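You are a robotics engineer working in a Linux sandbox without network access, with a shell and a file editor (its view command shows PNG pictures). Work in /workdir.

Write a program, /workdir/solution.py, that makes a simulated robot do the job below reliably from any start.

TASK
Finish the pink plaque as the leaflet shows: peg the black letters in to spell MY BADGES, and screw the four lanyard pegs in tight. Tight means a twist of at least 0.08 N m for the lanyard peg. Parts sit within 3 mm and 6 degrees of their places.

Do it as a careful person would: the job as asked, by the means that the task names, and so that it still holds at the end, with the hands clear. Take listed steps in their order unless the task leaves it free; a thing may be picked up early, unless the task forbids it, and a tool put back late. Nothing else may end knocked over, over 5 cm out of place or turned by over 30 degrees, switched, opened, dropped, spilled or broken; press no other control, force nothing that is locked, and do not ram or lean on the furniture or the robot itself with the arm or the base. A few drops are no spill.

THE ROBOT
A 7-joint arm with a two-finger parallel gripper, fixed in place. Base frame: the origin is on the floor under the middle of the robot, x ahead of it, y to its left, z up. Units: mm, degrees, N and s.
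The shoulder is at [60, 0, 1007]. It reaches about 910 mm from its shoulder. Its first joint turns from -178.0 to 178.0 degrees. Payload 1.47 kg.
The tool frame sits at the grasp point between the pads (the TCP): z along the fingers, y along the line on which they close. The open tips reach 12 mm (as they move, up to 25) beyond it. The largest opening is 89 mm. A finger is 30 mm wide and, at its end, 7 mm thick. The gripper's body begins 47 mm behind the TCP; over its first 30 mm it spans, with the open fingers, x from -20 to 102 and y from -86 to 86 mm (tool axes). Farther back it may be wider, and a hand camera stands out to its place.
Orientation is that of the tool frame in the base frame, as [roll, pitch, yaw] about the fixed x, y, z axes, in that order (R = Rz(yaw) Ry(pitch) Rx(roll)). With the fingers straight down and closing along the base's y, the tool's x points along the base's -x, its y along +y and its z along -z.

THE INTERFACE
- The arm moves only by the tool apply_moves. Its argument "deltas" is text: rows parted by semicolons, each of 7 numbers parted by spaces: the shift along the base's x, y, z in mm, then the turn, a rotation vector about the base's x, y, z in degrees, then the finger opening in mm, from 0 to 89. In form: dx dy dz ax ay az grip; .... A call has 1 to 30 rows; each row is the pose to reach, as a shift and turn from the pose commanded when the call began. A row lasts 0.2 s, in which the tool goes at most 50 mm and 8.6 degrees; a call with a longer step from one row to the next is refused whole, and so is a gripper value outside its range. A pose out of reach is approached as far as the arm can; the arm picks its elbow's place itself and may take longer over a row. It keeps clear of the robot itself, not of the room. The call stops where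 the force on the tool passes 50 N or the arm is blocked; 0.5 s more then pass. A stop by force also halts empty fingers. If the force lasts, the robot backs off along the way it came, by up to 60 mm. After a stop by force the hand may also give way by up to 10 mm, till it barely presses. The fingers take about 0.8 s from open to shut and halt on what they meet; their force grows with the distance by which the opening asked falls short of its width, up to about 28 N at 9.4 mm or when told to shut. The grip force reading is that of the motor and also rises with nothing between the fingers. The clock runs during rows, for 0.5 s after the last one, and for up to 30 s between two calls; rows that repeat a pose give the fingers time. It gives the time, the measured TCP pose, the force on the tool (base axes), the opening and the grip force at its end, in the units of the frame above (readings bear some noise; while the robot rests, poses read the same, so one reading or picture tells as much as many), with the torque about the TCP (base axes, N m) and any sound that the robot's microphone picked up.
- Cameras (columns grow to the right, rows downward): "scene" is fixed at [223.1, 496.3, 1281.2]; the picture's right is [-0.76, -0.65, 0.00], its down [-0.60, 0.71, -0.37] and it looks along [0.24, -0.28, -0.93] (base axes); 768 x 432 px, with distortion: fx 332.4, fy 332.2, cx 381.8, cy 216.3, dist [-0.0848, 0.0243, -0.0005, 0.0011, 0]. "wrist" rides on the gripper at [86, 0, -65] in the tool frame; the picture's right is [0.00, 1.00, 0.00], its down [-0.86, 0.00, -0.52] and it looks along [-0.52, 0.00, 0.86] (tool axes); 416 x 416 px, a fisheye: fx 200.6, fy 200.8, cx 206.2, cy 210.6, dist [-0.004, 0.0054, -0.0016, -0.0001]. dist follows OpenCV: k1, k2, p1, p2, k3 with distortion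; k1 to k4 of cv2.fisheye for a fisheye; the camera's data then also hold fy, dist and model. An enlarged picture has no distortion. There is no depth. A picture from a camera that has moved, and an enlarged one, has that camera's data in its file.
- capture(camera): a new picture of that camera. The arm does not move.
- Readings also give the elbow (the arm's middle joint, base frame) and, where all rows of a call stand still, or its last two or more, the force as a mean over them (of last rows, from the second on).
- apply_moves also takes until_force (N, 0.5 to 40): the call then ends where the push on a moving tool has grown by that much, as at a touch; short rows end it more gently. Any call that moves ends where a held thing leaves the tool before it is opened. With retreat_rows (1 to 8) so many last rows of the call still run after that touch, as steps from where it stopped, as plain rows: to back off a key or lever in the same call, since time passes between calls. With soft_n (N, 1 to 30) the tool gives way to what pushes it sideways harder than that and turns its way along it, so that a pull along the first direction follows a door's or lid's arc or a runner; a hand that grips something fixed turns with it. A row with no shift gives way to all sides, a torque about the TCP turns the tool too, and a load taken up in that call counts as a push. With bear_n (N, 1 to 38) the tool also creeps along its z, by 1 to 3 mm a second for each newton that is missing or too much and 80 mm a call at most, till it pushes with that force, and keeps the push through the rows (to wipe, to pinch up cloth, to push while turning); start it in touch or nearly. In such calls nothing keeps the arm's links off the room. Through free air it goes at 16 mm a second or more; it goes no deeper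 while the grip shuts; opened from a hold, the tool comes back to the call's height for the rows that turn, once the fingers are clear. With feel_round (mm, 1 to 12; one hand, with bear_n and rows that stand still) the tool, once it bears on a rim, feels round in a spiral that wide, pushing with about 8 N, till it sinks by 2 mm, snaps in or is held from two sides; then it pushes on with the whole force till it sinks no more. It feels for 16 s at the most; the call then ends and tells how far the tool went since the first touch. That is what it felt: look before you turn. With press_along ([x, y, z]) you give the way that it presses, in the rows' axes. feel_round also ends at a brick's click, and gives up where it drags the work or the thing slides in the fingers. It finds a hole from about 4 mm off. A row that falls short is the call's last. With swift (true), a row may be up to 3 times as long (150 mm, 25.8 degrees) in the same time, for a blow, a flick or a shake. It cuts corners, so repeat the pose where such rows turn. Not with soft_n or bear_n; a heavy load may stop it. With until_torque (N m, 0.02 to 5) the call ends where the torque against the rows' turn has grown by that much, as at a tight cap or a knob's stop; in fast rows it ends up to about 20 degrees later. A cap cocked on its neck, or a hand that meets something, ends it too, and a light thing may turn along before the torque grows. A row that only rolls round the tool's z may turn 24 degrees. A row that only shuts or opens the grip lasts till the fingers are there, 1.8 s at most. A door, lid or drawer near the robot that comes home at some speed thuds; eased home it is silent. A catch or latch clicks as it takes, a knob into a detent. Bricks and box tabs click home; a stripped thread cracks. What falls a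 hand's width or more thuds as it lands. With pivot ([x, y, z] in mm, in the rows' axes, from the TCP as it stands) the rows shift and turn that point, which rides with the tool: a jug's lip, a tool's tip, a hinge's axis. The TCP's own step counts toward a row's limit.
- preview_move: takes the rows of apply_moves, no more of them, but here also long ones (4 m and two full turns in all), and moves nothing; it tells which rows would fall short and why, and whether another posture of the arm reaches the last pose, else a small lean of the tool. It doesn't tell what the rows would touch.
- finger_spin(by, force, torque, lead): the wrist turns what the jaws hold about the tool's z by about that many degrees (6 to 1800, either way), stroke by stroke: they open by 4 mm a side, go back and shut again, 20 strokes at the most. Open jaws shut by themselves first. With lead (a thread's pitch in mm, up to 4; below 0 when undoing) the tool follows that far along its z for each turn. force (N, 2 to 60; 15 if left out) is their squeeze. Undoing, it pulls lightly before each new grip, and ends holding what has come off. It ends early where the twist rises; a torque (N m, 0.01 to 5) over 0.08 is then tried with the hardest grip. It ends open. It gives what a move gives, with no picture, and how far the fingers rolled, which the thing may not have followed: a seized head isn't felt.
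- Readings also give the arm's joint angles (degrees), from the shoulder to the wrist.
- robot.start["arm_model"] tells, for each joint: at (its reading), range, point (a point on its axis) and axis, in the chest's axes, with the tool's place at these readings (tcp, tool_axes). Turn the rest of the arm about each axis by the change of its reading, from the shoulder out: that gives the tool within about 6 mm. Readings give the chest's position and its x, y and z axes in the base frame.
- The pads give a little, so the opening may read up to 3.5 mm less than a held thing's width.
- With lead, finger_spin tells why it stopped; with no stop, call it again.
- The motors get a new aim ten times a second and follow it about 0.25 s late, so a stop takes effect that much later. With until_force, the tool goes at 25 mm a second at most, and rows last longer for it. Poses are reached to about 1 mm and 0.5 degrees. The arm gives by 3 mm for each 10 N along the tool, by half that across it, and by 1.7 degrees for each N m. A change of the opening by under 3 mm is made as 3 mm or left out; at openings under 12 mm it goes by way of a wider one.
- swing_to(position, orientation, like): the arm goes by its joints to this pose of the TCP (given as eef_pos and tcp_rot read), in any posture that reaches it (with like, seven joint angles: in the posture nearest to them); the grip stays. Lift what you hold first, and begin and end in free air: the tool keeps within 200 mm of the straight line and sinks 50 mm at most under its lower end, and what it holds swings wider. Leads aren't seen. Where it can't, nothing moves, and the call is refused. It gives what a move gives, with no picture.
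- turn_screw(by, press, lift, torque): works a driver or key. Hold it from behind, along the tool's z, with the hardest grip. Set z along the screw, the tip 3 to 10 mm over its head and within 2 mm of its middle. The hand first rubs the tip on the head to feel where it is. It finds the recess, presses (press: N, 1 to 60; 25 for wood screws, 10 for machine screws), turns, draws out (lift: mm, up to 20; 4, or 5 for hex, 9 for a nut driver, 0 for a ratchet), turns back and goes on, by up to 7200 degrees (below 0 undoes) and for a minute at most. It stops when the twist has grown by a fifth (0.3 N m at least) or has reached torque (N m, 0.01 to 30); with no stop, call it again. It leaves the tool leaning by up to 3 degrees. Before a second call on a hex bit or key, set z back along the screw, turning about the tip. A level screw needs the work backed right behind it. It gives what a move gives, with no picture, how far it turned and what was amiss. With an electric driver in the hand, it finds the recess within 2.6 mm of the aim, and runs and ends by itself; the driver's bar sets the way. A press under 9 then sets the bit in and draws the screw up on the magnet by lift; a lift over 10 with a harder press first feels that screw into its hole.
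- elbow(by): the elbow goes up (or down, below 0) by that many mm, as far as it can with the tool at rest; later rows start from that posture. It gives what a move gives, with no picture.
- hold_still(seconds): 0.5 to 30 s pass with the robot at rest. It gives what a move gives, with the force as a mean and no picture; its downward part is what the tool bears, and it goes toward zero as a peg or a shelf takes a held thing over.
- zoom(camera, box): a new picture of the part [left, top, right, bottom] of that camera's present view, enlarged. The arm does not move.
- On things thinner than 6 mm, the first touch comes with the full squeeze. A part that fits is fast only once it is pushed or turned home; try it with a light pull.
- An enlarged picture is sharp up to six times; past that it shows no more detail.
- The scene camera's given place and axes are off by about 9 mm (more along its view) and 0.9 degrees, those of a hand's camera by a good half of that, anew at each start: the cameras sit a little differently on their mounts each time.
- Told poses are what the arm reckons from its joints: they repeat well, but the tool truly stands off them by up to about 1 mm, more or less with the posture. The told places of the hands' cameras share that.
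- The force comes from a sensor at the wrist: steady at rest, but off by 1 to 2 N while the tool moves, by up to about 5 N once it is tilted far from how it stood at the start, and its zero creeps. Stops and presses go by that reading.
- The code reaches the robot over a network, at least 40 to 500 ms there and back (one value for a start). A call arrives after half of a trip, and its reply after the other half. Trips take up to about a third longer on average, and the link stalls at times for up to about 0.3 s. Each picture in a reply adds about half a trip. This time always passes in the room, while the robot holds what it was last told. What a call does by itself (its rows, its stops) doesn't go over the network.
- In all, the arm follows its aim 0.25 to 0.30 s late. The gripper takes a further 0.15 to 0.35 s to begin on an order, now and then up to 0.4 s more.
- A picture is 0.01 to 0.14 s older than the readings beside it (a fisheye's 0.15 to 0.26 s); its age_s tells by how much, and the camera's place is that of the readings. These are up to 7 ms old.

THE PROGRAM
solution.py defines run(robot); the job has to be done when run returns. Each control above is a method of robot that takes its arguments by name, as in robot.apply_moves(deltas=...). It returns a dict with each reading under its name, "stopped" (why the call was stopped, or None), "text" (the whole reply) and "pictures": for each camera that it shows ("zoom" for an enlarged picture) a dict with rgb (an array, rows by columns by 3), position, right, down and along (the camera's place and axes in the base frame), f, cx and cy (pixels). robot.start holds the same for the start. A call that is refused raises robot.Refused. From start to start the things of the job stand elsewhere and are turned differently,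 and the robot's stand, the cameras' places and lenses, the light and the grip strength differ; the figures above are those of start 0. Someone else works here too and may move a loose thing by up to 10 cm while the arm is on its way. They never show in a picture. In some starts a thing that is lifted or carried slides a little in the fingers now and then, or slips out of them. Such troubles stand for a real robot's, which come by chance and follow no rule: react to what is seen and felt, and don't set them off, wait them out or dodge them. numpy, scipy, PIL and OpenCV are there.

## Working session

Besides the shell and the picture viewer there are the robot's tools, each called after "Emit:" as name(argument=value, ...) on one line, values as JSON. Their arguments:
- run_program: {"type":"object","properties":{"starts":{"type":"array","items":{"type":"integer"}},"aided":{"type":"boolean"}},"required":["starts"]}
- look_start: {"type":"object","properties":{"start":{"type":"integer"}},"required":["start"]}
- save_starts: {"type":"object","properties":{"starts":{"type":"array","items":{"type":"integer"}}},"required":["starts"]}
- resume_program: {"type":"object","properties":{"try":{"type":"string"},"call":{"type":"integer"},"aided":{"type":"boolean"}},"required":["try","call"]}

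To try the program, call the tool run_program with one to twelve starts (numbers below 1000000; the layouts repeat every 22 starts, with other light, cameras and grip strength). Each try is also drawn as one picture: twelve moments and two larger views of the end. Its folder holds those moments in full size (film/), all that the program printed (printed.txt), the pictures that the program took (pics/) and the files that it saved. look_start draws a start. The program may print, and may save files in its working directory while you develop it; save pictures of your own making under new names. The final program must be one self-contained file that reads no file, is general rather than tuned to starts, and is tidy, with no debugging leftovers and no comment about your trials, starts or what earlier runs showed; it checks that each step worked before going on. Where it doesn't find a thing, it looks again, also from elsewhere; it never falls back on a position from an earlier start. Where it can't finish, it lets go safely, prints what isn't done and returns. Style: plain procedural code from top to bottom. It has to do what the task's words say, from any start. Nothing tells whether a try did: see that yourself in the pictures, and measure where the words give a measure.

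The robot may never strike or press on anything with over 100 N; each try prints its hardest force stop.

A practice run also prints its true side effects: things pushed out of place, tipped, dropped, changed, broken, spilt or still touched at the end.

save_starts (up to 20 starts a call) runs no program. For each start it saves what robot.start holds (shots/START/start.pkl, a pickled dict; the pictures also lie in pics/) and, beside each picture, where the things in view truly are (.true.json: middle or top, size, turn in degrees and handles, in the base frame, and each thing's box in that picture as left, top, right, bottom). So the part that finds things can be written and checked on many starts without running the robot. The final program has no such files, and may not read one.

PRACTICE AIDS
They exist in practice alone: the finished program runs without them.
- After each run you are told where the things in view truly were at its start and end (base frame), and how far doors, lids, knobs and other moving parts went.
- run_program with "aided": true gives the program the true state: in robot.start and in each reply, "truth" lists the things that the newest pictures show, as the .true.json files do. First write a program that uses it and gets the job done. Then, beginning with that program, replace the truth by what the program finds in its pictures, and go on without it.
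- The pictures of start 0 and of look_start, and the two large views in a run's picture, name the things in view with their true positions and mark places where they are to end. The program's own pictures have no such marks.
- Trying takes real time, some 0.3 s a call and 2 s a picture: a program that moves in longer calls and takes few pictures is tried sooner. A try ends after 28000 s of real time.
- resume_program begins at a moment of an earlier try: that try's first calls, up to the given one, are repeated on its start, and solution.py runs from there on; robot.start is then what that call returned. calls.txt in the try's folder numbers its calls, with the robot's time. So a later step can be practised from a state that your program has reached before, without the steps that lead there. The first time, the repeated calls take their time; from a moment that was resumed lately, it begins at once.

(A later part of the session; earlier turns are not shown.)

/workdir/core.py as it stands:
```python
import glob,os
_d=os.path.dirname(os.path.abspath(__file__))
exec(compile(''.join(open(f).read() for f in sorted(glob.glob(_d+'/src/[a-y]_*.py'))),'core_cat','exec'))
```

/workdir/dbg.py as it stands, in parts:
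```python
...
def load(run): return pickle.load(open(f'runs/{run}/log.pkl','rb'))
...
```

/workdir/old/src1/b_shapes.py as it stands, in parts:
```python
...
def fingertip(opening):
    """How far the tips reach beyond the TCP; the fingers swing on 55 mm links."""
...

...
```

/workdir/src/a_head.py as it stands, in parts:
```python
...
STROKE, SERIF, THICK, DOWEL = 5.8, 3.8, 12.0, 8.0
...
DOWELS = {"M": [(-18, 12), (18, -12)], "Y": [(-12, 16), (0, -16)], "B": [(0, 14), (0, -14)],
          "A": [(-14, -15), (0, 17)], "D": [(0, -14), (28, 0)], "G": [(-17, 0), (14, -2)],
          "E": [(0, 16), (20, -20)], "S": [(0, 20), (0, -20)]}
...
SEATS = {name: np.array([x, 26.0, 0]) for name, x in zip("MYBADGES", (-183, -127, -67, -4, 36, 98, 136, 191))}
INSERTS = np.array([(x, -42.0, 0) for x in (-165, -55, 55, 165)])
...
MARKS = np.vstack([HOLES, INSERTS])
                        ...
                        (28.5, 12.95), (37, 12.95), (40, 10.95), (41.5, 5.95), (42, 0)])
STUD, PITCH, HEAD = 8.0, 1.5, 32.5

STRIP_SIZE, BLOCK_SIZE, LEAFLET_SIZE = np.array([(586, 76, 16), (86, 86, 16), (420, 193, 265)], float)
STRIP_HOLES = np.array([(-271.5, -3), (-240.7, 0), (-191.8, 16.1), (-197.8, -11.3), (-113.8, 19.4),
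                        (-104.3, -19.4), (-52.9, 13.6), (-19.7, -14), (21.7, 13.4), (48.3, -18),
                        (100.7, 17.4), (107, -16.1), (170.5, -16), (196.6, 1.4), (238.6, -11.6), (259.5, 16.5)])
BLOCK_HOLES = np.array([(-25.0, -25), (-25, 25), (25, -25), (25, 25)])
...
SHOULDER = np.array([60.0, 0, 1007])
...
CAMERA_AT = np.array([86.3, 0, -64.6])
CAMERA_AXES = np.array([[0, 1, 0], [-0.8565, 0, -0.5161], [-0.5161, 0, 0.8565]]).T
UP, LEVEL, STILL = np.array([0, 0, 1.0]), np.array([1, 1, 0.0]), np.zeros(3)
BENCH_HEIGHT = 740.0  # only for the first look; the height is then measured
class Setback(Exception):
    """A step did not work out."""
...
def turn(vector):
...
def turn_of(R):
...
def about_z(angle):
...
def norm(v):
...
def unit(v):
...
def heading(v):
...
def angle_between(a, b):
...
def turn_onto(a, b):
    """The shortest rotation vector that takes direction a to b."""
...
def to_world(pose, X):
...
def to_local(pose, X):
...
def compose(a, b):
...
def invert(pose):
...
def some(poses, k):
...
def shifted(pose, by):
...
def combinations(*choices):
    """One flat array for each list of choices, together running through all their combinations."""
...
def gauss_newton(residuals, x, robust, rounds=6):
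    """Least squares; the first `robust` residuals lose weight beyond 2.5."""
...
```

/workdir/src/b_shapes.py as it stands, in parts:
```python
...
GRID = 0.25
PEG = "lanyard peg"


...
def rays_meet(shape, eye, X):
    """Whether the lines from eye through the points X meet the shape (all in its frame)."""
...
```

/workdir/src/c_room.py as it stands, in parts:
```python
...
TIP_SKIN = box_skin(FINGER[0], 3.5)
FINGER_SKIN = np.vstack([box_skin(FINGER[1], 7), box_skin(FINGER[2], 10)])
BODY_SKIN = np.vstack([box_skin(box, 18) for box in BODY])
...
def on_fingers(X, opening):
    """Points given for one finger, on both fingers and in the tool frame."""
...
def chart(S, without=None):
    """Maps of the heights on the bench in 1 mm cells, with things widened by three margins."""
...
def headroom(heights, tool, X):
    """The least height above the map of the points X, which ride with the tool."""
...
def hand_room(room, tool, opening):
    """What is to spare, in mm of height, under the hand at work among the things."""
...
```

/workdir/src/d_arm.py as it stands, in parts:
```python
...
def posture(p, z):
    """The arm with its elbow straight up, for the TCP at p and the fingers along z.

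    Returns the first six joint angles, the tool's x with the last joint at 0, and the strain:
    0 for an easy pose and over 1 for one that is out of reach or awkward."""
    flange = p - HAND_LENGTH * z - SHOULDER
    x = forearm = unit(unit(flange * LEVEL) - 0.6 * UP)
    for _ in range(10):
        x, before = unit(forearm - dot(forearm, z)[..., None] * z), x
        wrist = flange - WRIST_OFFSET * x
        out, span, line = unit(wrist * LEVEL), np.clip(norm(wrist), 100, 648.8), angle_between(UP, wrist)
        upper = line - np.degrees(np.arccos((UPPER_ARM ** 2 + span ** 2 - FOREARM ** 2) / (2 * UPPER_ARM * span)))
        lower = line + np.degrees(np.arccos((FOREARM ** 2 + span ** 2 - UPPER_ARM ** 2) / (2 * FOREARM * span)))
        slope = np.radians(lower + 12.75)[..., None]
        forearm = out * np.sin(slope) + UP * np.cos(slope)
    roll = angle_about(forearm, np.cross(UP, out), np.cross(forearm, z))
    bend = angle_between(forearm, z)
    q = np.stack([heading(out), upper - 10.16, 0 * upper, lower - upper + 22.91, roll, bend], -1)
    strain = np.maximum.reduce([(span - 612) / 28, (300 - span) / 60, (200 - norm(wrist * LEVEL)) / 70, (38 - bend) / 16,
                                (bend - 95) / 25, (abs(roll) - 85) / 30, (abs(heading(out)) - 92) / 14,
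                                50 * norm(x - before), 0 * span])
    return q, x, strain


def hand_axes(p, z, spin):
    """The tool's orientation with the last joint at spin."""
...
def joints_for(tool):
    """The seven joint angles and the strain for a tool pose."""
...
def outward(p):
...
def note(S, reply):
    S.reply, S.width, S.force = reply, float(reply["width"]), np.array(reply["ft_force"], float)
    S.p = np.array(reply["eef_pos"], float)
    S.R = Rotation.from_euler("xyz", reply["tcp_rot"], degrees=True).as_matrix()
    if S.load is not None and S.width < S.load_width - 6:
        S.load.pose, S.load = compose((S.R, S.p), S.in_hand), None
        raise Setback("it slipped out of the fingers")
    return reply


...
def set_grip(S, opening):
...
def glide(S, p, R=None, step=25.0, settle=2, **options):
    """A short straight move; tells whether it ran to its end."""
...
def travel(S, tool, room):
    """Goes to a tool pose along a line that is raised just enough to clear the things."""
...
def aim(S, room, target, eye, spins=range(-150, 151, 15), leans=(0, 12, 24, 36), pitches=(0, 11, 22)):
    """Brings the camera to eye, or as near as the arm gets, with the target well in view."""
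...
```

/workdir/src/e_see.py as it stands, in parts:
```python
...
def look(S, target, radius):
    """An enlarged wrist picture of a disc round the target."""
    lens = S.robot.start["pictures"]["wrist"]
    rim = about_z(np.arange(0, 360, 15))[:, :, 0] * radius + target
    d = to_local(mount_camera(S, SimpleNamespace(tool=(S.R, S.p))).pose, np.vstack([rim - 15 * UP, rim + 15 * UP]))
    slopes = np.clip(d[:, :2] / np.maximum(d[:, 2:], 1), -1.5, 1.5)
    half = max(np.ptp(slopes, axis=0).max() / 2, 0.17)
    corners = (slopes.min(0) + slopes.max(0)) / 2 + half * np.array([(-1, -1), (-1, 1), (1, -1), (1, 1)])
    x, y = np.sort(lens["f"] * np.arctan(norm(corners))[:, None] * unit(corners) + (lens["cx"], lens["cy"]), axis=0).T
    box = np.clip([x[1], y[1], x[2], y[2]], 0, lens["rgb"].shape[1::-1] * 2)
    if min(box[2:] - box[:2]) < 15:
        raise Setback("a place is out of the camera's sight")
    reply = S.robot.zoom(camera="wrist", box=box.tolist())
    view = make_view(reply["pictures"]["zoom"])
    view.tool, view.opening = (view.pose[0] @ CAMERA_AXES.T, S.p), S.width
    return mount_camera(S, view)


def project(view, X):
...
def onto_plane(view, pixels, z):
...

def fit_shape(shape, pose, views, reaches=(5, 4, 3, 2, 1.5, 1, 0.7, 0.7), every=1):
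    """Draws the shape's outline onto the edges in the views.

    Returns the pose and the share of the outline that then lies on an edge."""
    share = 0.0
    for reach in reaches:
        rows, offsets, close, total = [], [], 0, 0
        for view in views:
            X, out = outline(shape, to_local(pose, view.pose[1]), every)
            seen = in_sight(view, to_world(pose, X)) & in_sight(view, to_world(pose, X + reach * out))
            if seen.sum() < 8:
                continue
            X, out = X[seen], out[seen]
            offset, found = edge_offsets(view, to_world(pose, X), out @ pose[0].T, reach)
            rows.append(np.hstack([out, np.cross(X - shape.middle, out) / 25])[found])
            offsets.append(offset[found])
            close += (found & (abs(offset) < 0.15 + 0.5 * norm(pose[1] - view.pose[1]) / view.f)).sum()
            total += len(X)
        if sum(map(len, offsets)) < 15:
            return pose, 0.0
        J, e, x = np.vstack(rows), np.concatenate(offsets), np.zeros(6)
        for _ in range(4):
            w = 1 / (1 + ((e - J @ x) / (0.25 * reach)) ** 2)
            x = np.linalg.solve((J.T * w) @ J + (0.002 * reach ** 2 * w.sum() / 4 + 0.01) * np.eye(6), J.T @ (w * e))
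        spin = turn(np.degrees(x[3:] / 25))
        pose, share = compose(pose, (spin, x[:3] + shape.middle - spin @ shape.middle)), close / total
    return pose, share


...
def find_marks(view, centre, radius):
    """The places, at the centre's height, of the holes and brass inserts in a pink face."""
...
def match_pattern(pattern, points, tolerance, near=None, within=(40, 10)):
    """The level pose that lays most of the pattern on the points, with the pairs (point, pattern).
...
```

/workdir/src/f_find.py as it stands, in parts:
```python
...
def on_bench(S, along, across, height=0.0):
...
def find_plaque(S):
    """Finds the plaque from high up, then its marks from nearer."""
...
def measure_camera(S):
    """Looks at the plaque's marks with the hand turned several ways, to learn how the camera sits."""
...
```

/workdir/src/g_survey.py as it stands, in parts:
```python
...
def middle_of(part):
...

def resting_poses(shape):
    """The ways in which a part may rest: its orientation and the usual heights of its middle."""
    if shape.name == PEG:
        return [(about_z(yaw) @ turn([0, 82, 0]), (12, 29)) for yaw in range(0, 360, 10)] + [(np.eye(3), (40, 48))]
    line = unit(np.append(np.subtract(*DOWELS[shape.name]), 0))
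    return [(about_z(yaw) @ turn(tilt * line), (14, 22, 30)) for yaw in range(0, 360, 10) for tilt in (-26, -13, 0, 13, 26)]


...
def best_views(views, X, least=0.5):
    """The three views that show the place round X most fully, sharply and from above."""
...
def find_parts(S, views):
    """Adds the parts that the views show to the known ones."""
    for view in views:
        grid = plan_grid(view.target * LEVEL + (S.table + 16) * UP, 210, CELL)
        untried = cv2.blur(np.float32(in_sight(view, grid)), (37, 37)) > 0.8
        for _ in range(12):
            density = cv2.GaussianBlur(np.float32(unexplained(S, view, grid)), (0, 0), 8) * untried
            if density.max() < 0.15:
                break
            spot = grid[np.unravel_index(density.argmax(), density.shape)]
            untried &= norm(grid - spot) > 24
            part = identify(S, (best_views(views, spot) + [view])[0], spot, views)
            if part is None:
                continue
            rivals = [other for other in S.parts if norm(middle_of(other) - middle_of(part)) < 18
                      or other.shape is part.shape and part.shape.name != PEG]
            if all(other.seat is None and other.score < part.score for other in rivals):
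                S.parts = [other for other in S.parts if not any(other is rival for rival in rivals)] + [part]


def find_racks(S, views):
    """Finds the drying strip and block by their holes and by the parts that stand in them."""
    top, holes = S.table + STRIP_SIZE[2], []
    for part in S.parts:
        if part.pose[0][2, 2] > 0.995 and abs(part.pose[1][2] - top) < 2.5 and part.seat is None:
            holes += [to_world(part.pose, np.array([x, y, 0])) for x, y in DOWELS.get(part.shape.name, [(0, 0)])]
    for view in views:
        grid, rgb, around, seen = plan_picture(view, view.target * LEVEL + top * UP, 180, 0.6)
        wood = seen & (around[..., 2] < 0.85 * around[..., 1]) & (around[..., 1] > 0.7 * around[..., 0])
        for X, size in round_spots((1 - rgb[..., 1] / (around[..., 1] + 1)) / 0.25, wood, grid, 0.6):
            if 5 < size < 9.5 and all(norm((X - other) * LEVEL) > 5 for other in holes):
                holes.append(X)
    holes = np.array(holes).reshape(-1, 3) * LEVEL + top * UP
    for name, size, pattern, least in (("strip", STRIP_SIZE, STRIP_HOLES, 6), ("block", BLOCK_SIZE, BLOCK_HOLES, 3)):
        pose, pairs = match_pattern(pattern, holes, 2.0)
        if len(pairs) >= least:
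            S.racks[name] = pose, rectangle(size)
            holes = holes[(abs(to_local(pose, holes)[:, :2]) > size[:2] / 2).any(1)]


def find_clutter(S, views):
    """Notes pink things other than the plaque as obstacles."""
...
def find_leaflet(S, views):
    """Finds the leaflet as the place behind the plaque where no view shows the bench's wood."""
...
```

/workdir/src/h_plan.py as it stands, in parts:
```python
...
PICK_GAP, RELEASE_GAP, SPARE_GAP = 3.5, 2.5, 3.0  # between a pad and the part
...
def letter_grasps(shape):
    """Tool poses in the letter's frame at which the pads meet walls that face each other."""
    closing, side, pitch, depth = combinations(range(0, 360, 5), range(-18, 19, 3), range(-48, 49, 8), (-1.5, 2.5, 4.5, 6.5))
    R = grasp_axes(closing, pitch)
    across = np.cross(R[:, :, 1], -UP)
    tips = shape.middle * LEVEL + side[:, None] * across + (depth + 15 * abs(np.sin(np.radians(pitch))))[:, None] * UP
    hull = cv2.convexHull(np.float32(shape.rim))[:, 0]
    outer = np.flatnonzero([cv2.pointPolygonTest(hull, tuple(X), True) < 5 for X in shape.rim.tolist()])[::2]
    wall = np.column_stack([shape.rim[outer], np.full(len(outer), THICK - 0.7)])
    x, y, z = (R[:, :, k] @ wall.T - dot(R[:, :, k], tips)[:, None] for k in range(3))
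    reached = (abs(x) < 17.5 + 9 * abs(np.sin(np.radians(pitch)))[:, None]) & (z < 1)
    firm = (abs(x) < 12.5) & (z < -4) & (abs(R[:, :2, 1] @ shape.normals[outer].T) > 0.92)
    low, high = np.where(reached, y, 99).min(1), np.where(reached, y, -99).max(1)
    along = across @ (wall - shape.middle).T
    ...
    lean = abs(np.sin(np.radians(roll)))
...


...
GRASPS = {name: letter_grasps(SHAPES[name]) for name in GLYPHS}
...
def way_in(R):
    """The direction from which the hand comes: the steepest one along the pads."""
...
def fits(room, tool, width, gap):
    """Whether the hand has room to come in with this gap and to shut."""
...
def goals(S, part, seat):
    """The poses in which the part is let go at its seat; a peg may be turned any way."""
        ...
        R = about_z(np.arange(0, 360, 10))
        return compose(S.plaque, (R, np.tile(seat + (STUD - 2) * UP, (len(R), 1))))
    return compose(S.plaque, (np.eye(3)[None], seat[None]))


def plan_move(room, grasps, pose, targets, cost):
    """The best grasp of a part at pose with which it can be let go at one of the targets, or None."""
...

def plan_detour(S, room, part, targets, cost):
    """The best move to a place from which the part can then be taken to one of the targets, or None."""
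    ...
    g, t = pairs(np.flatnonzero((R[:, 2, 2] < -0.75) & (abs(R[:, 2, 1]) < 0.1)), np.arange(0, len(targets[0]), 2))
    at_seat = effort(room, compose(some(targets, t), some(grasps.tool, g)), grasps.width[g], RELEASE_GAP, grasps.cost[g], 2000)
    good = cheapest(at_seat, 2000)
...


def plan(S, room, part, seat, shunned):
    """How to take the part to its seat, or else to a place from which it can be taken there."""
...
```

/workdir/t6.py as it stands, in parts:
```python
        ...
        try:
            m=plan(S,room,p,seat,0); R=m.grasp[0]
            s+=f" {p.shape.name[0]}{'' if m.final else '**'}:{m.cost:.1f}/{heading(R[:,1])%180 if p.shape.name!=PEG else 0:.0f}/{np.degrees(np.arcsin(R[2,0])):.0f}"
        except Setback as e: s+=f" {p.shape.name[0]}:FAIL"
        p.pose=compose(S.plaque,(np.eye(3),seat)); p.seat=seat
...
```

```bash
cd /workdir && export OMP_NUM_THREADS=1 OPENBLAS_NUM_THREADS=1 && cat > t10.py <<'E'
from dbg import *
S=pickle.load(open('v/scene0.pkl','rb')); p=[p for p in S.parts if p.shape.name=='A'][0]; g=GRASPS['A']; T=compose(p.pose,g.tool); room=chart(S,p)
q,st=joints_for(T); q2,st2=joints_for(shifted(T,40*way_in(T[0]))); o=outward(middle_of(p)); side=np.cross(UP,o)
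print(to_local(S.bench,middle_of(p)),to_local(S.leaflet,middle_of(p)), 'normal lean',np.degrees(np.arcsin([p.pose[0][:,2]@o,p.pose[0][:,2]@side])).round())
ok=np.flatnonzero(np.maximum(st,st2)<1); Tm=some(T,ok); w=g.width[ok]+7
a=np.array([headroom(room.tight,Tm,on_fingers(TIP_SKIN,w))-1.2,headroom(room.easy,Tm,on_fingers(FINGER_SKIN,w))-3,headroom(room.wide,Tm,BODY_SKIN)-7]); print(len(ok))
for j in np.argsort(-a.min(0))[:6]:
    i=ok[j]; z=T[0][i,:,2]; R=g.tool[0][i]; print(np.round(q[i]),st[i].round(2),'lean',np.degrees(np.arcsin([z@o,z@side])).round(),a[:,j].round(1),'theta',round(heading(R[:,1])),'pitch',round(np.degrees(np.arcsin(R[2,0]))),'roll',round(np.degrees(np.arcsin(R[2,1]))))
E
python3 t10.py
```

```text
[320.28424869  47.18848423  12.04783578] [ 275.44357581 -155.34122301   12.04783578] normal lean [ 4. 11.]
18
[ 13.  73.   0.  45.  21.  35. 129.] 0.88 lean [29. 10.] [ 0.2 14.6 10.3] theta 20 pitch -40 roll 0
[ 13.  73.   0.  45.  21.  35. -51.] 0.88 lean [29. 10.] [ 0.2 14.6 25.4] theta -160 pitch 40 roll 0
[ 13.  69.   0.  55.  40.  25. -69.] 0.81 lean [35. 15.] [-0.1 12.8 19.1] theta -160 pitch 48 roll 0
[ 18.  74.   0.  42. -25.  39.  25.] 1.0 lean [ 28. -14.] [-4.1  9.7 16.6] theta 160 pitch 32 roll 0
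[ 17.  68.   0.  57. -40.  24.  39.] 0.87 lean [ 35. -14.] [-4.3  8.1 11.1] theta 160 pitch 40 roll 0
[ 17.  69.   0.  56. -39.  25.  38.] 0.84 lean [ 35. -14.] [-4.4  7.9 11. ] theta 160 pitch 40 roll 0
```

```bash
cd /workdir && export OMP_NUM_THREADS=1 OPENBLAS_NUM_THREADS=1 && sed -i 's/range(-18, 19, 3), range(-48, 49, 8)/range(-30, 31, 3), range(-48, 49, 8)/' src/h_plan.py && python3 t10.py && python3 t6.py 0
```

```text
[320.28424869  47.18848423  12.04783578] [ 275.44357581 -155.34122301   12.04783578] normal lean [ 4. 11.]
53
[ 13.  70.   0.  53.  38.  26. -66.] 0.74 lean [35. 15.] [ 4.8 17.6 24. ] theta -160 pitch 48 roll 0
[ 13.  71.   0.  51.  37.  27. -65.] 0.71 lean [35. 15.] [ 4.3 17.1 23.5] theta -160 pitch 48 roll 0
[ 13.  74.   0.  43.  20.  36. 130.] 0.96 lean [29. 10.] [ 3.6 18.1 13.7] theta 20 pitch -40 roll 0
[ 13.  74.   0.  43.  20.  36. -50.] 0.96 lean [29. 10.] [ 3.6 18.1 28.8] theta -160 pitch 40 roll 0
[ 13.  69.   0.  54.  38.  26. -67.] 0.77 lean [35. 15.] [ 3.3 16.2 22.5] theta -160 pitch 48 roll 0
[ 13.  70.   0.  53.  38.  26. -66.] 0.75 lean [35. 15.] [ 2.8 15.7 22. ] theta -160 pitch 48 roll 0
{'M': 12668, 'Y': 10706, 'B': 11928, 'A': 6912, 'D': 13426, 'G': 21582, 'E': 12086, 'S': 16202, 'lanyard peg': 15120}
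0 10  M:-1.4/0/0 Y:2.1/120/-16 B:0.0/60/0 A**:7.3/160/40 D:-1.2/90/-8 G:-0.8/95/-16 E:1.8/90/-16 S:0.1/100/-16 l:3.5/0/55 l:6.0/0/70 l:5.5/0/75
```

```bash
cd /workdir && cat exp/e2.py | cut -c1-330; cat runs/008_start3/printed.txt | cut -c1-260 | tail -32
```

```text
PG=SHAPES[PEG]
def held(S,H,tag):
    v=look(S,to_world((S.R,S.p),to_world(H,PG.middle*0.7)),40); p1,q=fit_shape(PG,compose(v.tool,H),[v]); H1=compose(invert(v.tool),p1)
    print(' held',tag,round(q,2),np.round(H1[1]-H[1],2),np.round(H1[0][:,2]-H[0][:,2],3)); return H1 if q>.6 else H
def run(robot):
  try:
    S=begin(robot); calib(S)
    pegs=[t for t in truth(robot.start,'peg') if t['tilt']==0]
    for n,th in enumerate(pegs):
        S.tag='peg%d'%n
        pose=(np.eye(3),np.array(th['centre'])-[0,0,17]); c=to_world(pose,PG.middle)
        set_grip(S,89); eye_to(S,c+[-40,0,170],60); V=[look(S,c,45)]
        psi=bearing(c)-70; go(S,c+[0,0,60],psi); V.append(look(S,c,45)); pose,q=fit_shape(PG,pose,V); print('fit',q,np.round(pose[1],2),np.round(pose[0][:,2],3))
        R=tool_axes(psi); p=to_world(pose,np.array([0,0,25.+fingertip(26)]))
        set_grip(S,40); glide(S,p+[0,0,25],R); glide(S,p,R,until_force=6); say(S,'down'); set_grip(S,0); say(S,'grip')
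        H=compose(invert((S.R,S.p)),pose); glide(S,S.p+[0,0,12],step=4); say(S,'lift'); glide(S,S.p+[0,0,45]); H=held(S,H,'lifted')
        seat=to_world(S.plaque,INSERTS[3-n]); psi=bearing(seat)-70; R=tool_axes(psi); go(S,seat-R@H[1]+[0,0,45],psi); H=held(S,H,'hover')
        pl=plaque_from(S,look(S,seat+[0,0,0],85)); seat=to_world(pl,INSERTS[3-n]); T=seat-R@H[1]
        glide(S,T+[0,0,12],R); glide(S,T+[0,0,10],R); print(' err',np.round(S.p-T,2)); look(S,seat,30)
        for k in range(10):
            send(S,3*[(np.array([0,0,-1.2]),np.zeros(3))]); say(S,f' dz {S.p[2]-T[2]:.1f}')
            if S.force[2]>5 or S.reply['stopped']: break
        look(S,seat,30)
        if n==0:
            set_grip(S,40); say(S,'open'); rest(S,10); v=look(S,seat+[0,0,15],40); p1,q=fit_shape(PG,compose(v.tool,H),[v]); print(' rel',q,np.round(p1[1]-seat,2),np.round(p1[0][:,2],3))
        for by in ((90,180,720,1800,1800) if n==0 else (1800,1800,360)):
            c0=S.reply['clock']; r=note(S,robot.finger_spin(by=by,torque=0.15,lead=1.5)); say(S,f'spin {by} {r["clock"]-c0:.1f}s dz {S.p[2]-T[2]:.1f}'); print(r['joint angles'],{k:v for k,v in r.items() if k not in S.robot.start})
            v=look(S,seat+[0,0,15],40); p1,q=fit_shape(PG,compose(v.tool,H),[v]); print(' rel',round(q,2),np.round(p1[1]-seat,2),np.round(p1[0][:,2],3))
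        S.psi=bearing(S.p)-S.reply['joint angles'][6]; set_grip(S,45); glide(S,S.p+[0,0,60])
  finally: pickle.dump(LOG,open('log.pkl','wb'))
spin 720 50.9s dz 3.4 [706.0, 213.7, 812.1] F [0.1, 0.0, 0.1] T [0.02, 0.02, 0.02] w 38.5 0.0 None ['fingers rolled: 720.0', 'strokes: 5']
[30.9, 54.8, -21.7, 63.3, 19.0, 65.6, 152.3] {'mean force': [0.14, -0.15, 0.05], 'fingers rolled': 720.0, 'strokes': 5}
 rel 0.9 [-0.74 -0.06  1.8 ] [0.003 0.003 1.   ]
spin 1800 47.9s dz 1.1 [705.3, 214.1, 809.8] F [0.2, 0.0, 0.0] T [0.01, 0.04, 0.02] w 38.5 0.0 the twist at the wrist rose to the torque asked for ['fingers rolled: 460.0', 'strokes: 5', 'stopped: the twist at the wrist rose to the torque asked for']
[18.9, 52.7, -0.5, 64.2, -0.5, 63.4, 35.5] {'mean force': [0.27, 0.04, -0.01], 'fingers rolled': 460.0, 'strokes': 5}
 rel 0.97 [-1.4   0.4   0.05] [-0.001  0.001  1.   ]
spin 1800 12.4s dz 0.9 [705.2, 214.0, 809.6] F [0.2, 0.1, 0.0] T [-0.02, 0.03, 0.02] w 38.5 0.1 the twist at the wrist rose to the torque asked for ['fingers rolled: 1.0', 'strokes: 2', 'stopped: the twist at the wrist rose to the torque asked for']
[19.4, 52.6, -1.5, 64.5, 0.7, 63.2, 41.1] {'mean force': [0.16, 0.12, -0.06], 'fingers rolled': 1.0, 'strokes': 2}
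 rel 0.96 [-1.49  0.5  -0.19] [-0.001  0.     1.   ]
fit 0.9764705882352941 [756.74  20.9  756.18] [ 0.003 -0.008  1.   ]
down [756.7, 20.8, 806.0] F [0.2, 0.0, -0.1] T [-0.01, 0.04, 0.03] w 40.3 0.0 None []
grip [756.7, 20.8, 806.1] F [0.4, 0.2, 0.3] T [-0.02, 0.06, 0.03] w 25.6 27.6 None []
lift [757.4, 20.9, 817.8] F [0.2, 0.1, -0.3] T [-0.02, 0.04, 0.02] w 25.6 27.9 None []
 held lifted 0.98 [-0.14  0.06  0.7 ] [-0.01   0.003  0.   ]
 held hover 0.9 [ 0.02  0.07 -0.11] [ 0. -0.  0.]
  marks [11 10  9 18  8  7  4] shift [[-1.02, 0.4], [-0.93, 0.39], [-0.86, 0.41], [-0.81, 0.62], [-0.72, 0.47], [-0.6, 0.35], [-0.4, 0.37]]
 err [-0.44  0.58 10.07]
 dz 9.1 [625.8, 291.0, 818.5] F [0.2, 0.0, -0.1] T [0.0, 0.03, 0.02] w 25.6 27.9 None []
 dz 7.6 [625.9, 290.8, 817.0] F [0.3, 0.0, 0.0] T [0.0, 0.06, 0.02] w 25.6 27.7 None []
 dz 6.1 [626.0, 291.0, 815.5] F [0.2, -0.4, -0.6] T [0.01, 0.05, 0.04] w 25.6 28.1 None []
 dz 6.1 [626.0, 291.0, 815.5] F [-0.4, -0.6, 2.3] T [-0.01, 0.09, 0.03] w 25.6 27.5 None []
 dz 6.1 [626.0, 291.0, 815.5] F [-0.9, -0.8, 3.9] T [-0.03, 0.1, 0.03] w 25.6 27.6 None []
 dz 6.1 [626.0, 291.0, 815.5] F [-1.7, -1.1, 5.4] T [-0.06, 0.13, 0.01] w 25.6 28.1 None []
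spin 1800 63.1s dz 2.4 [625.6, 290.0, 811.8] F [0.2, 0.1, -0.1] T [0.01, 0.03, 0.03] w 38.5 0.0 None ['fingers rolled: 1000.0', 'strokes: 7']
[43.0, 44.2, -22.0, 82.2, 19.0, 57.5, 159.2] {'mean force': [0.35, -0.02, -0.57], 'fingers rolled': 1000.0, 'strokes': 7}
 rel 0.91 [-0.76  0.06  1.62] [0.004 0.004 1.   ]
spin 1800 47.5s dz 0.6 [625.0, 290.0, 810.0] F [0.2, 0.1, -0.1] T [-0.01, 0.03, 0.02] w 38.5 0.0 the twist at the wrist rose to the torque asked for ['fingers rolled: 451.0', 'strokes: 5', 'stopped: the twist at the wrist rose to the torque asked for']
[25.3, 42.1, 2.2, 82.7, -0.7, 55.7, 38.9] {'mean force': [0.15, -0.02, -0.2], 'fingers rolled': 451.0, 'strokes': 5}
 rel 0.96 [-1.61 -0.11  0.09] [-0.002  0.001  1.   ]
spin 360 12.4s dz 0.4 [624.9, 290.0, 809.8] F [0.3, 0.0, -0.2] T [0.02, 0.05, 0.02] w 38.5 0.1 the twist at the wrist rose to the torque asked for ['fingers rolled: 1.0', 'strokes: 2', 'stopped: the twist at the wrist rose to the torque asked for']
[25.9, 42.0, 1.3, 82.8, 0.1, 55.5, 43.2] {'mean force': [0.18, 0.04, -0.23], 'fingers rolled': 1.0, 'strokes': 2}
 rel 0.96 [-1.62 -0.06 -0.04] [-0.002  0.001  1.   ]
```

```bash
cd /workdir && export OMP_NUM_THREADS=1 OPENBLAS_NUM_THREADS=1 && python3 - <<'E'
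p='src/e_see.py'; s=open(p).read()
s=s.replace('''def fit_shape(shape, pose, views, reaches=(5, 4, 3, 2, 1.5, 1, 0.7, 0.7), every=1):
    """Draws the shape's outline onto the edges in the views.
''','''def fit_shape(shape, pose, views, reaches=(5, 4, 3, 2, 1.5, 1, 0.7, 0.7), every=1, others=()):
    """Draws the shape's outline onto the edges in the views, but not where it runs into other parts.
''')
s=s.replace('''            if seen.sum() < 8:
''','''            for other in others:
                beside = to_local(other.pose, to_world(pose, X + 1.5 * out))
                seen &= ~rays_meet(other.shape, to_local(other.pose, view.pose[1]), beside)
            if seen.sum() < 8:
''')
s=s.replace("view.tool, view.opening = (view.pose[0] @ CAMERA_AXES.T, S.p), S.width","view.tool, view.opening, view.target = (view.pose[0] @ CAMERA_AXES.T, S.p), S.width, target")
open(p,'w').write(s)

p='src/d_arm.py'; s=open(p).read()
s=s.replace('''        S.load.pose, S.load = compose((S.R, S.p), S.in_hand), None
''','''        S.load, S.last_seen = None, S.p
''')
s=s.replace('''(abs(heading(out)) - 92) / 14,
                                50 * norm(x - before), 0 * span])''','''(abs(heading(out)) - 92) / 14,
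                                (BENCH_HEIGHT + 160 - SHOULDER[2] - wrist[..., 2]) / 30, 50 * norm(x - before), 0 * span])''')
open(p,'w').write(s)

p='src/g_survey.py'; s=open(p).read()
s=s.replace("S.parts = [other for other in S.parts if not any(other is rival for rival in rivals)] + [part]","S.parts = all_but(S.parts, *rivals) + [part]")
s=s.replace('''def resting_poses(''','''def all_but(parts, *left_out):
    return [part for part in parts if not any(part is other for other in left_out)]


def dowel_places(part):
    return to_world(part.pose, np.array([(x, y, 0.0) for x, y in DOWELS.get(part.shape.name, [(0, 0)])]))


def resting_poses(''')
s=s.replace("holes += [to_world(part.pose, np.array([x, y, 0])) for x, y in DOWELS.get(part.shape.name, [(0, 0)])]","holes += list(dowel_places(part))")
s+='''

# ---------------------------------------------------------------- keeping track of things


def refit(S, part, pose, views):
    """Fits a known part anew from pose; an S is nearly the same upside down, so both ways are tried."""
    others = [other for other in all_but(S.parts, part) if norm(middle_of(other) - to_world(pose, part.shape.middle)) < 80]
    fit = fit_shape(part.shape, pose, views, others=others)
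    if part.shape.name == "S" and part.seat is None:
        other = fit_shape(part.shape, compose(fit[0], (about_z(180), STILL)), views, others=others)
        fit = other if other[1] > fit[1] + 0.04 else fit
    return fit


def refresh(S, parts, views):
    """Fits the parts to the views that show them, and forgets those that are no longer there."""
    for part in parts:
        shown = best_views(views, middle_of(part))
        if shown:
            pose, share = refit(S, part, part.pose, shown)
            if share > 0.45:
                part.pose = pose
            else:
                S.parts, S.last_seen = all_but(S.parts, part), middle_of(part)


def seat_error(S, part, seat):
    """How far the part is off the seat: sideways, upward and in degrees."""
    R, t = compose(invert(S.plaque), part.pose)
    return norm((t - seat)[:2]), t[2], angle_between(R[:, 2], UP) if part.shape.name == PEG else norm(turn_of(R))


def assign_seats(S):
    """Notes which parts are in their holes."""
    for part in S.parts:
        peg, part.seat = part.shape.name == PEG, None
        for k, (name, seat) in enumerate(JOBS):
            if name == part.shape.name and np.all(np.array(seat_error(S, part, seat)) < ((4, 9, 9) if peg else (2.5, 6, 9))):
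                part.seat = k


def move_plaque(S, pose):
    for part in S.parts:
        if part.seat is not None:
            part.pose = compose(compose(pose, invert(S.plaque)), part.pose)
    S.plaque = pose


def track_plaque(S, view):
    """Follows the plaque by the free marks that the view shows."""
    found = find_marks(view, view.target * LEVEL + S.plaque[1] * UP, 150)
    if not len(found):
        return
    off, marks = cKDTree(to_world(S.plaque, MARKS)[:, :2]).query(found[:, :2])
    if (off < 6).mean() < 0.5:
        raise Setback("the plaque has moved")
    pixels, marks = project(view, found[off < 6]), MARKS[marks[off < 6]]
    middle = to_world(S.plaque, marks).mean(0)

    def moved(x):
        return compose((about_z(x[3]), middle + x[:3] - about_z(x[3]) @ middle), S.plaque)

    def residuals(x):
        return np.concatenate([(project(view, to_world(moved(x), marks)) - pixels).ravel() / 0.25, x / (3, 3, 0.5, 0.5)])

    move_plaque(S, moved(gauss_newton(residuals, np.zeros(4), pixels.size)[0]))


def place_plaque(S, views):
    """Finds the plaque anew by its marks and by the parts that stand in it."""
    points = [X for part in S.parts for X in dowel_places(part)
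              if part.pose[0][2, 2] > 0.99 and -1.5 < part.pose[1][2] - S.plaque[1][2] < (8 if part.shape.name == PEG else 3)]
    for view in views:
        points += [X for X in find_marks(view, view.target * LEVEL + S.plaque[1] * UP, 150) if all(norm(X - Y) > 6 for Y in points)]
    pose, matched = match_pattern(MARKS, np.reshape(points, (-1, 3)) * LEVEL + S.plaque[1] * UP, 2.5)
    if len(matched) >= 8:
        S.plaque = pose
    assign_seats(S)


def survey(S, near=None):
    """Looks over the whole bench, or over the place round near, and notes what lies there."""
    S.surveys += 1
    shift, room, views = (0, 80, -40)[(S.surveys - 1) % 3], chart(S), []
    stations = [(along - shift, -175) for along in range(-480, 481, 160)] + [(along + shift, 25) for along in range(480, -481, -160)]
    if near is not None:
        stations = to_local(S.bench, near)[:2] + about_z(np.arange(0, 360, 90) + shift)[:, :2, 0] * 75
    set_grip(S, 89)
    for along, across in stations:
        try:
            aim(S, room, on_bench(S, along, across), on_bench(S, along, min(across - 40, 20), 240))
            views.append(look(S, on_bench(S, along, across), 165))
        except Setback as trouble:
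            print("One place was not looked at:", trouble)
    if near is None:
        find_leaflet(S, views)
    refresh(S, S.parts, views)
    find_parts(S, views)
    place_plaque(S, views)
    if near is None:
        find_racks(S, views)
        find_clutter(S, views)
'''
open(p,'w').write(s)

p='src/a_head.py'; s=open(p).read()
s=s.replace('''STUD, PITCH, HEAD = 8.0, 1.5, 32.5
''','''STUD, PITCH, HEAD = 8.0, 1.5, 32.5
UNSCREWED = 6.0  # the foot's height when the stud just stands in an insert
TIGHT = 0.15  # N m
PEG = "lanyard peg"
JOBS = list(SEATS.items()) + [(PEG, insert) for insert in INSERTS]
''')
open(p,'w').write(s)
p='src/b_shapes.py'; s=open(p).read()
s=s.replace('''PEG = "lanyard peg"\n''','')
open(p,'w').write(s)

p='src/h_plan.py'; s=open(p).read()
s=s.replace("seat + (STUD - 2) * UP","seat + UNSCREWED * UP")
a=s.index("def plan(S")
s=s[:a]+'''def plan(S, part, seat):
    """How to take the part to its seat, or else to a place from which it can be taken there; or None."""
    grasps, targets, room = GRASPS[part.shape.name], goals(S, part, seat), chart(S, part)
    cost = grasps.cost + S.shunned.get(part.shape.name, 0)
    seen = cost
    if part.shape.name == PEG:
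        axis = part.pose[0][:, 2]
        if axis[2] < 0.9:
            across = unit(np.cross(UP, axis))
            part.pose = np.column_stack([np.cross(across, axis), across, axis]), part.pose[1]
        # Seen end on, a peg's head hides its stud from the camera.
        sight = angle_between(HEAD * UP - compose(grasps.tool, (np.eye(3), CAMERA_AT))[1], -UP)
        seen = np.where(sight > 21, cost + np.maximum(40 - sight, 0) / 12, np.inf)
    direct = plan_move(room, grasps, part.pose, targets, seen)
    move = direct or plan_detour(S, room, part, targets, cost, seen)
    if move is not None:
        move.part, move.final = part, move is direct
    return move
'''
s=s.replace("def plan_detour(S, room, part, targets, cost):","def plan_detour(S, room, part, targets, cost, final_cost):")
s=s.replace("RELEASE_GAP, grasps.cost[g], 2000)","RELEASE_GAP, final_cost[g], 2000)")
open(p,'w').write(s)
E
cat > src/i_job.py <<'E'
# ---------------------------------------------------------------- handling a part


def widest_gap(room, tool, width, gaps):
    return next((gap for gap in gaps if fits(room, tool, np.float64(width), gap)), None)


def inspect(S, move):
    """Brings the open hand over the part and looks at it from two heights."""
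    part, room = move.part, chart(S)
    tool = compose(part.pose, move.grasp)
    set_grip(S, 89)
    travel(S, shifted(tool, 100 * unit(way_in(tool[0]) - tool[0][:, 2])), room)
    views = [look(S, middle_of(part), 95)]
    refresh(S, [part], views)
    if any(part is other for other in S.parts):
        tool = compose(part.pose, move.grasp)
        stops = [shifted(tool, height * way_in(tool[0])) for height in range(35, 101, 10)]
        near = next((stop for stop in stops if hand_room(room, stop, np.float64(89)) > 6), stops[-1])
        if not glide(S, near[1], near[0], until_force=6):
            raise Setback("the hand met something")
        views.append(look(S, middle_of(part), 45))
        refresh(S, [part], views)
    find_parts(S, views[:1])
    if not any(part is other for other in S.parts):
        raise Setback("it is not where it was")


def pick_up(S, move):
    """Grips the part and lifts it clear; tells whether the grasp still fitted what was seen from near."""
    part, room = move.part, chart(S, move.part)
    tools = [shifted(compose(part.pose, move.grasp), rise * UP) for rise in (0, 0.7, 1.4)]
    gaps = [widest_gap(room, tool, move.width, (6.5, 5, PICK_GAP, 2.7)) for tool in tools]
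    (R, p), gap = max(zip(tools, gaps), key=lambda choice: choice[1] or 0)
    if gap is None or norm(turn_of(R @ S.R.T)) > 25 or joints_for((R, p))[1] > 1.15:
        return False
    S.grip = min(move.width + 2 * gap, 89)
    glide(S, p + 25 * way_in(R), R, settle=4)
    if not glide(S, p, R, until_force=5):
        raise Setback("the hand met something")
    set_grip(S, 0)
    if not move.width - 7 < S.width < move.width + 4:
        raise Setback("the grip missed")
    S.parts, S.origin, part.seat = all_but(S.parts, part), part.pose, None
    S.load, S.load_width, S.in_hand = part, S.width, compose(invert((S.R, S.p)), part.pose)
    if not glide(S, S.p + 14 * way_in(R), step=5, settle=0, until_force=10):
        raise Setback("it is caught")
    glide(S, S.p + 20 * way_in(R), settle=0)
    return True


def measure_load(S):
    """Finds how the part sits in the fingers; it may have slid or swung."""
    shape = S.load.shape
    view = look(S, to_world(compose((S.R, S.p), S.in_hand), shape.middle), 44)
    pads, best = fingertip(S.width) * UP, (None, 0.55)
    for swung, slid in [(0, 0)] + list(zip(*combinations((0, -14, 14, -28, 28), (0, 6))))[1:]:
        R = turn([0, swung, 0])
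        pose = compose(view.tool, compose((R, pads - R @ pads + slid * UP), S.in_hand))
        best = max(best, refit(S, S.load, pose, [view]), key=lambda fit: fit[1])
        if best[1] > 0.8:
            break
    if best[0] is None:
        raise Setback("its place in the fingers cannot be made out")
    S.in_hand = compose(invert(view.tool), best[0])


def let_go(S):
    room, part, S.load = chart(S), S.load, None
    gap = widest_gap(room, (S.R, S.p + 1.5 * UP), S.width, (6.5, 5, 3.5)) or RELEASE_GAP
    part.pose, S.last_seen = compose((S.R, S.p), S.in_hand), S.p
    S.parts.append(part)
    set_grip(S, S.width + 1 + 2 * gap)
    glide(S, S.p + 45 * way_in(S.R), step=10)


def lay_down(S, pose):
    """Lowers the load to about this pose, till it touches, and lets it go."""
    R, p = compose(pose, invert(S.in_hand))
    travel(S, (R, p + 25 * UP), chart(S))
    glide(S, p - 12 * UP, step=3, until_force=3)
    let_go(S)


def tool_for_seat(S, seat):
    """The tool pose that holds the load upright in its seat."""
    R = S.plaque[0]
    if S.load.shape.name == PEG:
        R = S.R @ S.in_hand[0]
        R = turn(turn_onto(R[:, 2], UP)) @ R
    return compose((R, to_world(S.plaque, seat)), invert(S.in_hand))


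def touch_down(S, seat, offset):
    """Lowers the load over its seat till it touches; returns how far it then stands above the seat."""
    R, p = tool_for_seat(S, seat)
    for _ in range(4):
        glide(S, p + offset + 11.5 * UP, R)
        if norm((S.p - p - offset) * LEVEL) < 0.2 and norm(turn_of(R @ S.R.T)) < 0.4:
            break
    for force in (2.5, 4):
        glide(S, S.p * LEVEL + (p - 2.5) * UP, step=2, until_force=force)
        if S.p[2] - p[2] < 1:
            break
    return S.p[2] - p[2]


def insert(S, move, seat):
    """Puts the dowels or the stud of the load into the plaque and lets go."""
    room, peg = chart(S), S.load.shape.name == PEG
    travel(S, shifted(compose(move.target, invert(S.in_hand)), 35 * UP), room)
    measure_load(S)
    track_plaque(S, look(S, to_world(S.plaque, seat), 110))
    face = None
    for offset in [STILL] + [radius * about_z(angle)[:, 0] for radius in (0.8, 1.6) for angle in range(0, 360, 60)]:
        hover = shifted(tool_for_seat(S, seat), 13 * UP)
        if hand_room(room, hover, np.float64(S.width)) < -1 or joints_for(hover)[1] > 1.2:
            raise Setback("it sits badly in the fingers")
        if norm(turn_of(hover[0] @ S.R.T)) > 20:
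            travel(S, hover, room)
        if peg and face is None:
            # The stud sinks only 2 mm into an insert, so the face beside it is felt first.
            face = touch_down(S, seat, -9 * S.plaque[0][:, 1])
            glide(S, S.p + 4 * UP, settle=0)
        glide(S, hover[1], hover[0])
        measure_load(S)
        if touch_down(S, seat, offset) < (face - 1.2 if peg else 4.5):
            return let_go(S)
        glide(S, S.p + 5 * UP, settle=0)
    raise Setback("it would not go into its holes")


def check_letter(S, part, seat):
    """Looks whether the letter lies flat in its seat, and presses it home if it stands proud."""
    for _ in range(3):
        set_grip(S, 89)
        track_plaque(S, look(S, to_world(S.plaque, seat), 110))
        refresh(S, [part], [look(S, middle_of(part), 50)])
        assign_seats(S)
        if part.seat is None or not any(part is other for other in S.parts):
            raise Setback("it did not stay in its holes")
        _, height, angle = seat_error(S, part, seat)
        if height < 1.8 and angle < 3:
            return
        p = dowel_places(part).mean(0) * LEVEL + (S.plaque[1][2] + THICK + fingertip(0)) * UP
        set_grip(S, 0)
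        R = turn(turn_onto(S.R[:, 2], -UP)) @ S.R
        R = R if joints_for((R, p))[1] < 1 else S.R
        glide(S, p + 25 * UP, R)
        glide(S, p - 2 * UP, step=3, until_force=7)
        glide(S, S.p + 35 * UP)
    raise Setback("it stands proud of the plaque")


def screw_in(S, part, seat):
    """Takes the peg that stands in an insert from above and turns it till it is tight."""
    room, spins = chart(S, part), np.arange(155, -166, -10)
    grip = (25 + fingertip(26)) * UP
    p = to_world(S.plaque, seat) + grip
    free = hand_room(room, (hand_axes(p + 0 * spins[:, None], -UP + 0 * spins[:, None], spins), p), np.float64(42)) > 0
    # Short strokes keep the camera from swinging into the leaflet.
    stroke = 1000 if free.all() else max(10 * np.argmin(free) - 25, 40)
    set_grip(S, 60)
    travel(S, (hand_axes(p, -UP, 120.0), p + 45 * UP), chart(S))
    view = look(S, middle_of(part), 42)
    refresh(S, [part], [view])
    assign_seats(S)
    if part.seat is None or not any(part is other for other in S.parts):
        raise Setback("it did not stay in its insert")
    height = UNSCREWED if seat_error(S, part, seat)[1] > 4 else max(seat_error(S, part, seat)[1], 0)
    foot = onto_plane(view, project(view, part.pose[1][None]), S.plaque[1][2] + height)[0]
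    p = foot - height * part.pose[0][:, 2] * LEVEL + grip
    S.grip = 42
    for _ in range(2):
        glide(S, p + 20 * UP, hand_axes(p, -UP, 120.0))
    if not glide(S, p, until_force=5):
        raise Setback("the hand met something")
    rolled, tight = 0, False
    for _ in range(2400 // stroke + 1):
        reply = note(S, S.robot.finger_spin(by=int(stroke), torque=TIGHT, lead=PITCH))
        S.grip, rolled, tight = S.width, rolled + reply["fingers rolled"], "twist" in (reply["stopped"] or "")
        if tight or rolled > 1900:
            break
    set_grip(S, 50)
    glide(S, S.p + 40 * UP)
    refresh(S, [part], [look(S, middle_of(part), 42)])
    if not tight or not any(part is other for other in S.parts) or seat_error(S, part, seat)[1] > 2:
        raise Setback("it did not screw down")
    move_plaque(S, shifted(S.plaque, (part.pose[1] - to_world(S.plaque, seat)) * LEVEL))
    part.pose = part.pose[0], to_world(S.plaque, seat)


# ---------------------------------------------------------------- the job


def seated(S, job):
    return next((part for part in S.parts if part.seat == job), None)


def loose_parts(S, name):
    return [part for part in S.parts if part.shape.name == name and part.seat is None]


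def choose_move(S, name, seat):
    """The best move for any loose part of that name, which is first looked for if none is known."""
    for near in [S.last_seen] * (S.last_seen is not None) + [None]:
        if not loose_parts(S, name):
            survey(S, near)
    moves = [move for move in (plan(S, part, seat) for part in loose_parts(S, name)) if move is not None]
    if not moves:
        raise Setback("no grasp was found" if loose_parts(S, name) else "it was not found")
    return min(moves, key=lambda move: move.cost + 100 * (not move.final))


def shun(S, move):
    """Makes grasps like one that failed less likely to be chosen."""
    R = GRASPS[move.part.shape.name].tool[0]
    alike = (angle_between(R[:, :, 1], move.grasp[0][:, 1]) < 12) & (angle_between(R[:, :, 2], move.grasp[0][:, 2]) < 12)
    S.shunned[move.part.shape.name] = S.shunned.get(move.part.shape.name, 0) + alike


def recover(S):
    """Puts down what is still held and takes the hand up."""
    for pose in (S.origin, None):
        try:
            if S.load is not None:
                glide(S, S.p + 15 * UP)
                lay_down(S, pose or compose((S.R, S.p - 45 * UP), S.in_hand))
        except Setback as trouble:
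            print("While putting it down:", trouble)
    if S.load is not None:
        let_go(S)
    if S.grip < S.width - 3:
        set_grip(S, S.width + 8)
    if S.p[2] < S.table + 100:
        glide(S, S.p + 50 * way_in(S.R))


def do_job(S, job):
    """Seats one part, trying again after each setback."""
    name, seat = JOBS[job]
    for _ in range(10):
        move = None
        try:
            if seated(S, job) is None:
                move = choose_move(S, name, seat)
                inspect(S, move)
                if not pick_up(S, move):
                    continue
                if not move.final:
                    lay_down(S, move.target)
                    continue
                insert(S, move, seat)
                move.part.seat = job
            (screw_in if name == PEG else check_letter)(S, seated(S, job), seat)
            return S.done.add(job)
        except Setback as trouble:
            print(f"Setback with {name}: {trouble}.")
            recover(S)
            if move is not None:
                shun(S, move)
            if "met something" in str(trouble) or "plaque has moved" in str(trouble) or "no grasp" in str(trouble):
                survey(S)


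def run(robot):
    S = SimpleNamespace(robot=robot, grip=89.0, mount=np.zeros(6), table=BENCH_HEIGHT, plaque=None, bench=None, leaflet=None,
                        racks={}, parts=[], clutter=[], load=None, origin=None, last_seen=None, surveys=0, shunned={}, done=set())
    note(S, robot.start)
    find_plaque(S)
    measure_camera(S)
    survey(S)
    for job in range(len(JOBS)):
        do_job(S, job)
    glide(S, S.p + 80 * UP)
    print("done", sorted(S.done))
E
cat > exp/dev.py <<'E'


# ---- dev wrappers
import pickle, time, faulthandler, sys, traceback
faulthandler.dump_traceback_later(5400, exit=True, file=open('watchdog.txt','w'))
LOG=[]; T0=time.time(); TR=open('trace.txt','w',buffering=1); G=globals(); CUR={}
def tr(*a):
    S=CUR.get('S'); print(f"[{S.reply['clock']:.0f}s #{len(LOG)} c{CUR.get('n',0)}]" if S else '',*a,file=TR)
def r1(v,n=1): return np.round(np.array(v,float),n).tolist()
_print=print
def wrapfn(name,before=None,after=None):
    f=G[name]
    def g(*a,**k):
        x=before(*a,**k) if before else None
        r=f(*a,**k)
        if after: after(r,x,*a,**k)
        return r
    G[name]=g
def _look(v,x,S,target,radius): LOG.append(dict(rgb=v.rgb.astype(np.uint8),f=v.f,centre=v.centre,tool=v.tool,opening=v.opening,target=target,tag=sys._getframe(2).f_code.co_name,mount=S.mount.copy(),plaque=S.plaque,fits=[]))
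wrapfn('look',None,_look)
def _note(S,reply): CUR['S']=S; CUR['n']=CUR.get('n',0)+1; S.reply=reply
def _note2(r,x,S,reply):
    if reply.get('stopped') and ('force' not in reply['stopped'] and 'push' not in reply['stopped']): tr('  stopped:',reply['stopped'])
    for k in ('sound','heard'):
        if reply.get(k): tr('  SOUND',reply[k])
wrapfn('note',_note,_note2)
def _refit(r,x,S,part,pose,views):
    if LOG: LOG[-1]['fits'].append((part.shape.name,r[0],r[1]))
    if sys._getframe(3).f_code.co_name!='survey': tr('   fit',part.shape.name[0],round(r[1],2),'d',r1(to_world(r[0],part.shape.middle)-to_world(pose,part.shape.middle)),'ang',r1(norm(turn_of(r[0][0]@pose[0].T))))
wrapfn('refit',None,_refit)
def _mv(m,x,S,name,seat):
    R=m.grasp[0]; T=compose(m.part.pose,m.grasp); tr('MOVE',name,'final' if m.final else 'DETOUR','at',r1(middle_of(m.part),0),'tilt',r1(angle_between(m.part.pose[0][:,2],UP),0),'cost',r1(m.cost),'w',r1(m.width),'theta',r1(heading(R[:,1]),0),'pitch',r1(np.degrees(np.arctan2(R[2,0],-R[2,2])),0),'roll',r1(np.degrees(np.arcsin(R[2,1])),0),'q',r1(joints_for(T)[0],0))
wrapfn('choose_move',None,_mv)
wrapfn('pick_up',None,lambda r,x,S,m: tr('  picked',r,'w',S.width,'of',r1(m.width)))
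wrapfn('touch_down',None,lambda r,x,S,seat,o: tr('  touch',r1(o),'->',r1(r,2),'F',r1(S.force)))
wrapfn('track_plaque',lambda S,v:S.plaque,lambda r,x,S,v: tr('   plaque',r1(to_world(S.plaque,to_local(x,v.target))-v.target,2),r1(turn_of(S.plaque[0]@x[0].T)[2],2),'none' if x is S.plaque else ''))
wrapfn('check_letter',None,lambda r,x,S,p,seat: tr('  OK',p.shape.name,r1(seat_error(S,p,seat))))
wrapfn('screw_in',None,lambda r,x,S,p,seat: tr('  OK peg'))
def _sv(r,x,S,near=None):
    tr('SURVEY',near is None,''.join(sorted(p.shape.name[0]+('*' if p.seat is not None else '') for p in S.parts)),list(S.racks),S.leaflet is not None,r1(S.plaque[1]))
    pickle.dump({k:v for k,v in vars(S).items() if k not in('robot','reply','parts','load')}|dict(parts=[(p.shape.name,p.pose,p.seat) for p in S.parts]),open(f'state{S.surveys}.pkl','wb'))
wrapfn('survey',None,_sv)
wrapfn('measure_camera',None,lambda r,x,S: tr('mount',r1(S.mount,2),r1(S.plaque[1])))
def print(*a,**k):
    if k.get('file') is None: tr('PRINT',*a)
    _print(*a,**k)
_run=run
def run(robot):
    try: _run(robot)
    except BaseException: tr(traceback.format_exc()); raise
    finally: pickle.dump((LOG,{}),open('log.pkl','wb')); tr('real',round(time.time()-T0))
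E
./build.sh exp/dev.py; sed -i 's/m=plan(S,room,p,seat,0); R=m.grasp\[0\]/S.shunned={}; m=plan(S,p,seat); R=m.grasp[0]/; s/except Setback as e: s+=/except AttributeError as e: s+=/' t6.py; (timeout 550 python3 t6.py 0 1 2 3 4 5 6 > o1.txt 2>&1 &  timeout 550 python3 t6.py 7 8 9 10 12 16 21 > o2.txt 2>&1; wait); cat o1.txt o2.txt | sed 's/.* S[*:]*[-0-9./]* //'
```

```text
1593 solution.py
{'M': 12668, 'Y': 10706, 'B': 11928, 'A': 6912, 'D': 13426, 'G': 21582, 'E': 12086, 'S': 16202, 'lanyard peg': 15120}
l:5.3/0/70 l:7.4/0/70 l:6.4/0/80
l**:3.1/0/0 l:5.7/0/80 l**:1.2/0/-70 l**:4.2/0/0
l:7.3/0/75 l:3.9/0/-40 l:7.2/0/70 l:5.7/0/70
l:3.9/0/-35 l:3.2/0/-35 l:0.1/0/-5 l:0.0/0/0
l:4.2/0/-50 l:3.4/0/-45 l:6.3/0/80 l**:3.7/0/0
l:3.0/0/-35 l:0.0/0/0 l:5.7/0/80 l:7.0/0/80
l:5.3/0/70 l:7.0/0/70 l:5.9/0/80 l:6.7/0/65
{'M': 12668, 'Y': 10706, 'B': 11928, 'A': 6912, 'D': 13426, 'G': 21582, 'E': 12086, 'S': 16202, 'lanyard peg': 15120}
l:3.3/0/-50 l:4.8/0/-45 l:3.1/0/-35 l:6.8/0/85
l:6.6/0/80 l:5.6/0/70 l**:5.3/0/0 l:0.0/0/0
l:3.9/0/-45 l:3.0/0/-35 l:3.6/0/-35 l:3.2/0/-30
l:5.8/0/80 l:5.7/0/75 l:5.3/0/70 l:6.0/0/85
l:3.4/0/-50 l:5.7/0/75 l**:0.9/0/-75 l**:5.7/0/-12
l:7.8/0/80 l:4.9/0/-30 l**:3.1/0/0 l**:3.7/0/0
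l**:4.0/0/0 l:3.0/0/-35 l**:4.4/0/0 l:2.5/0/-50
```

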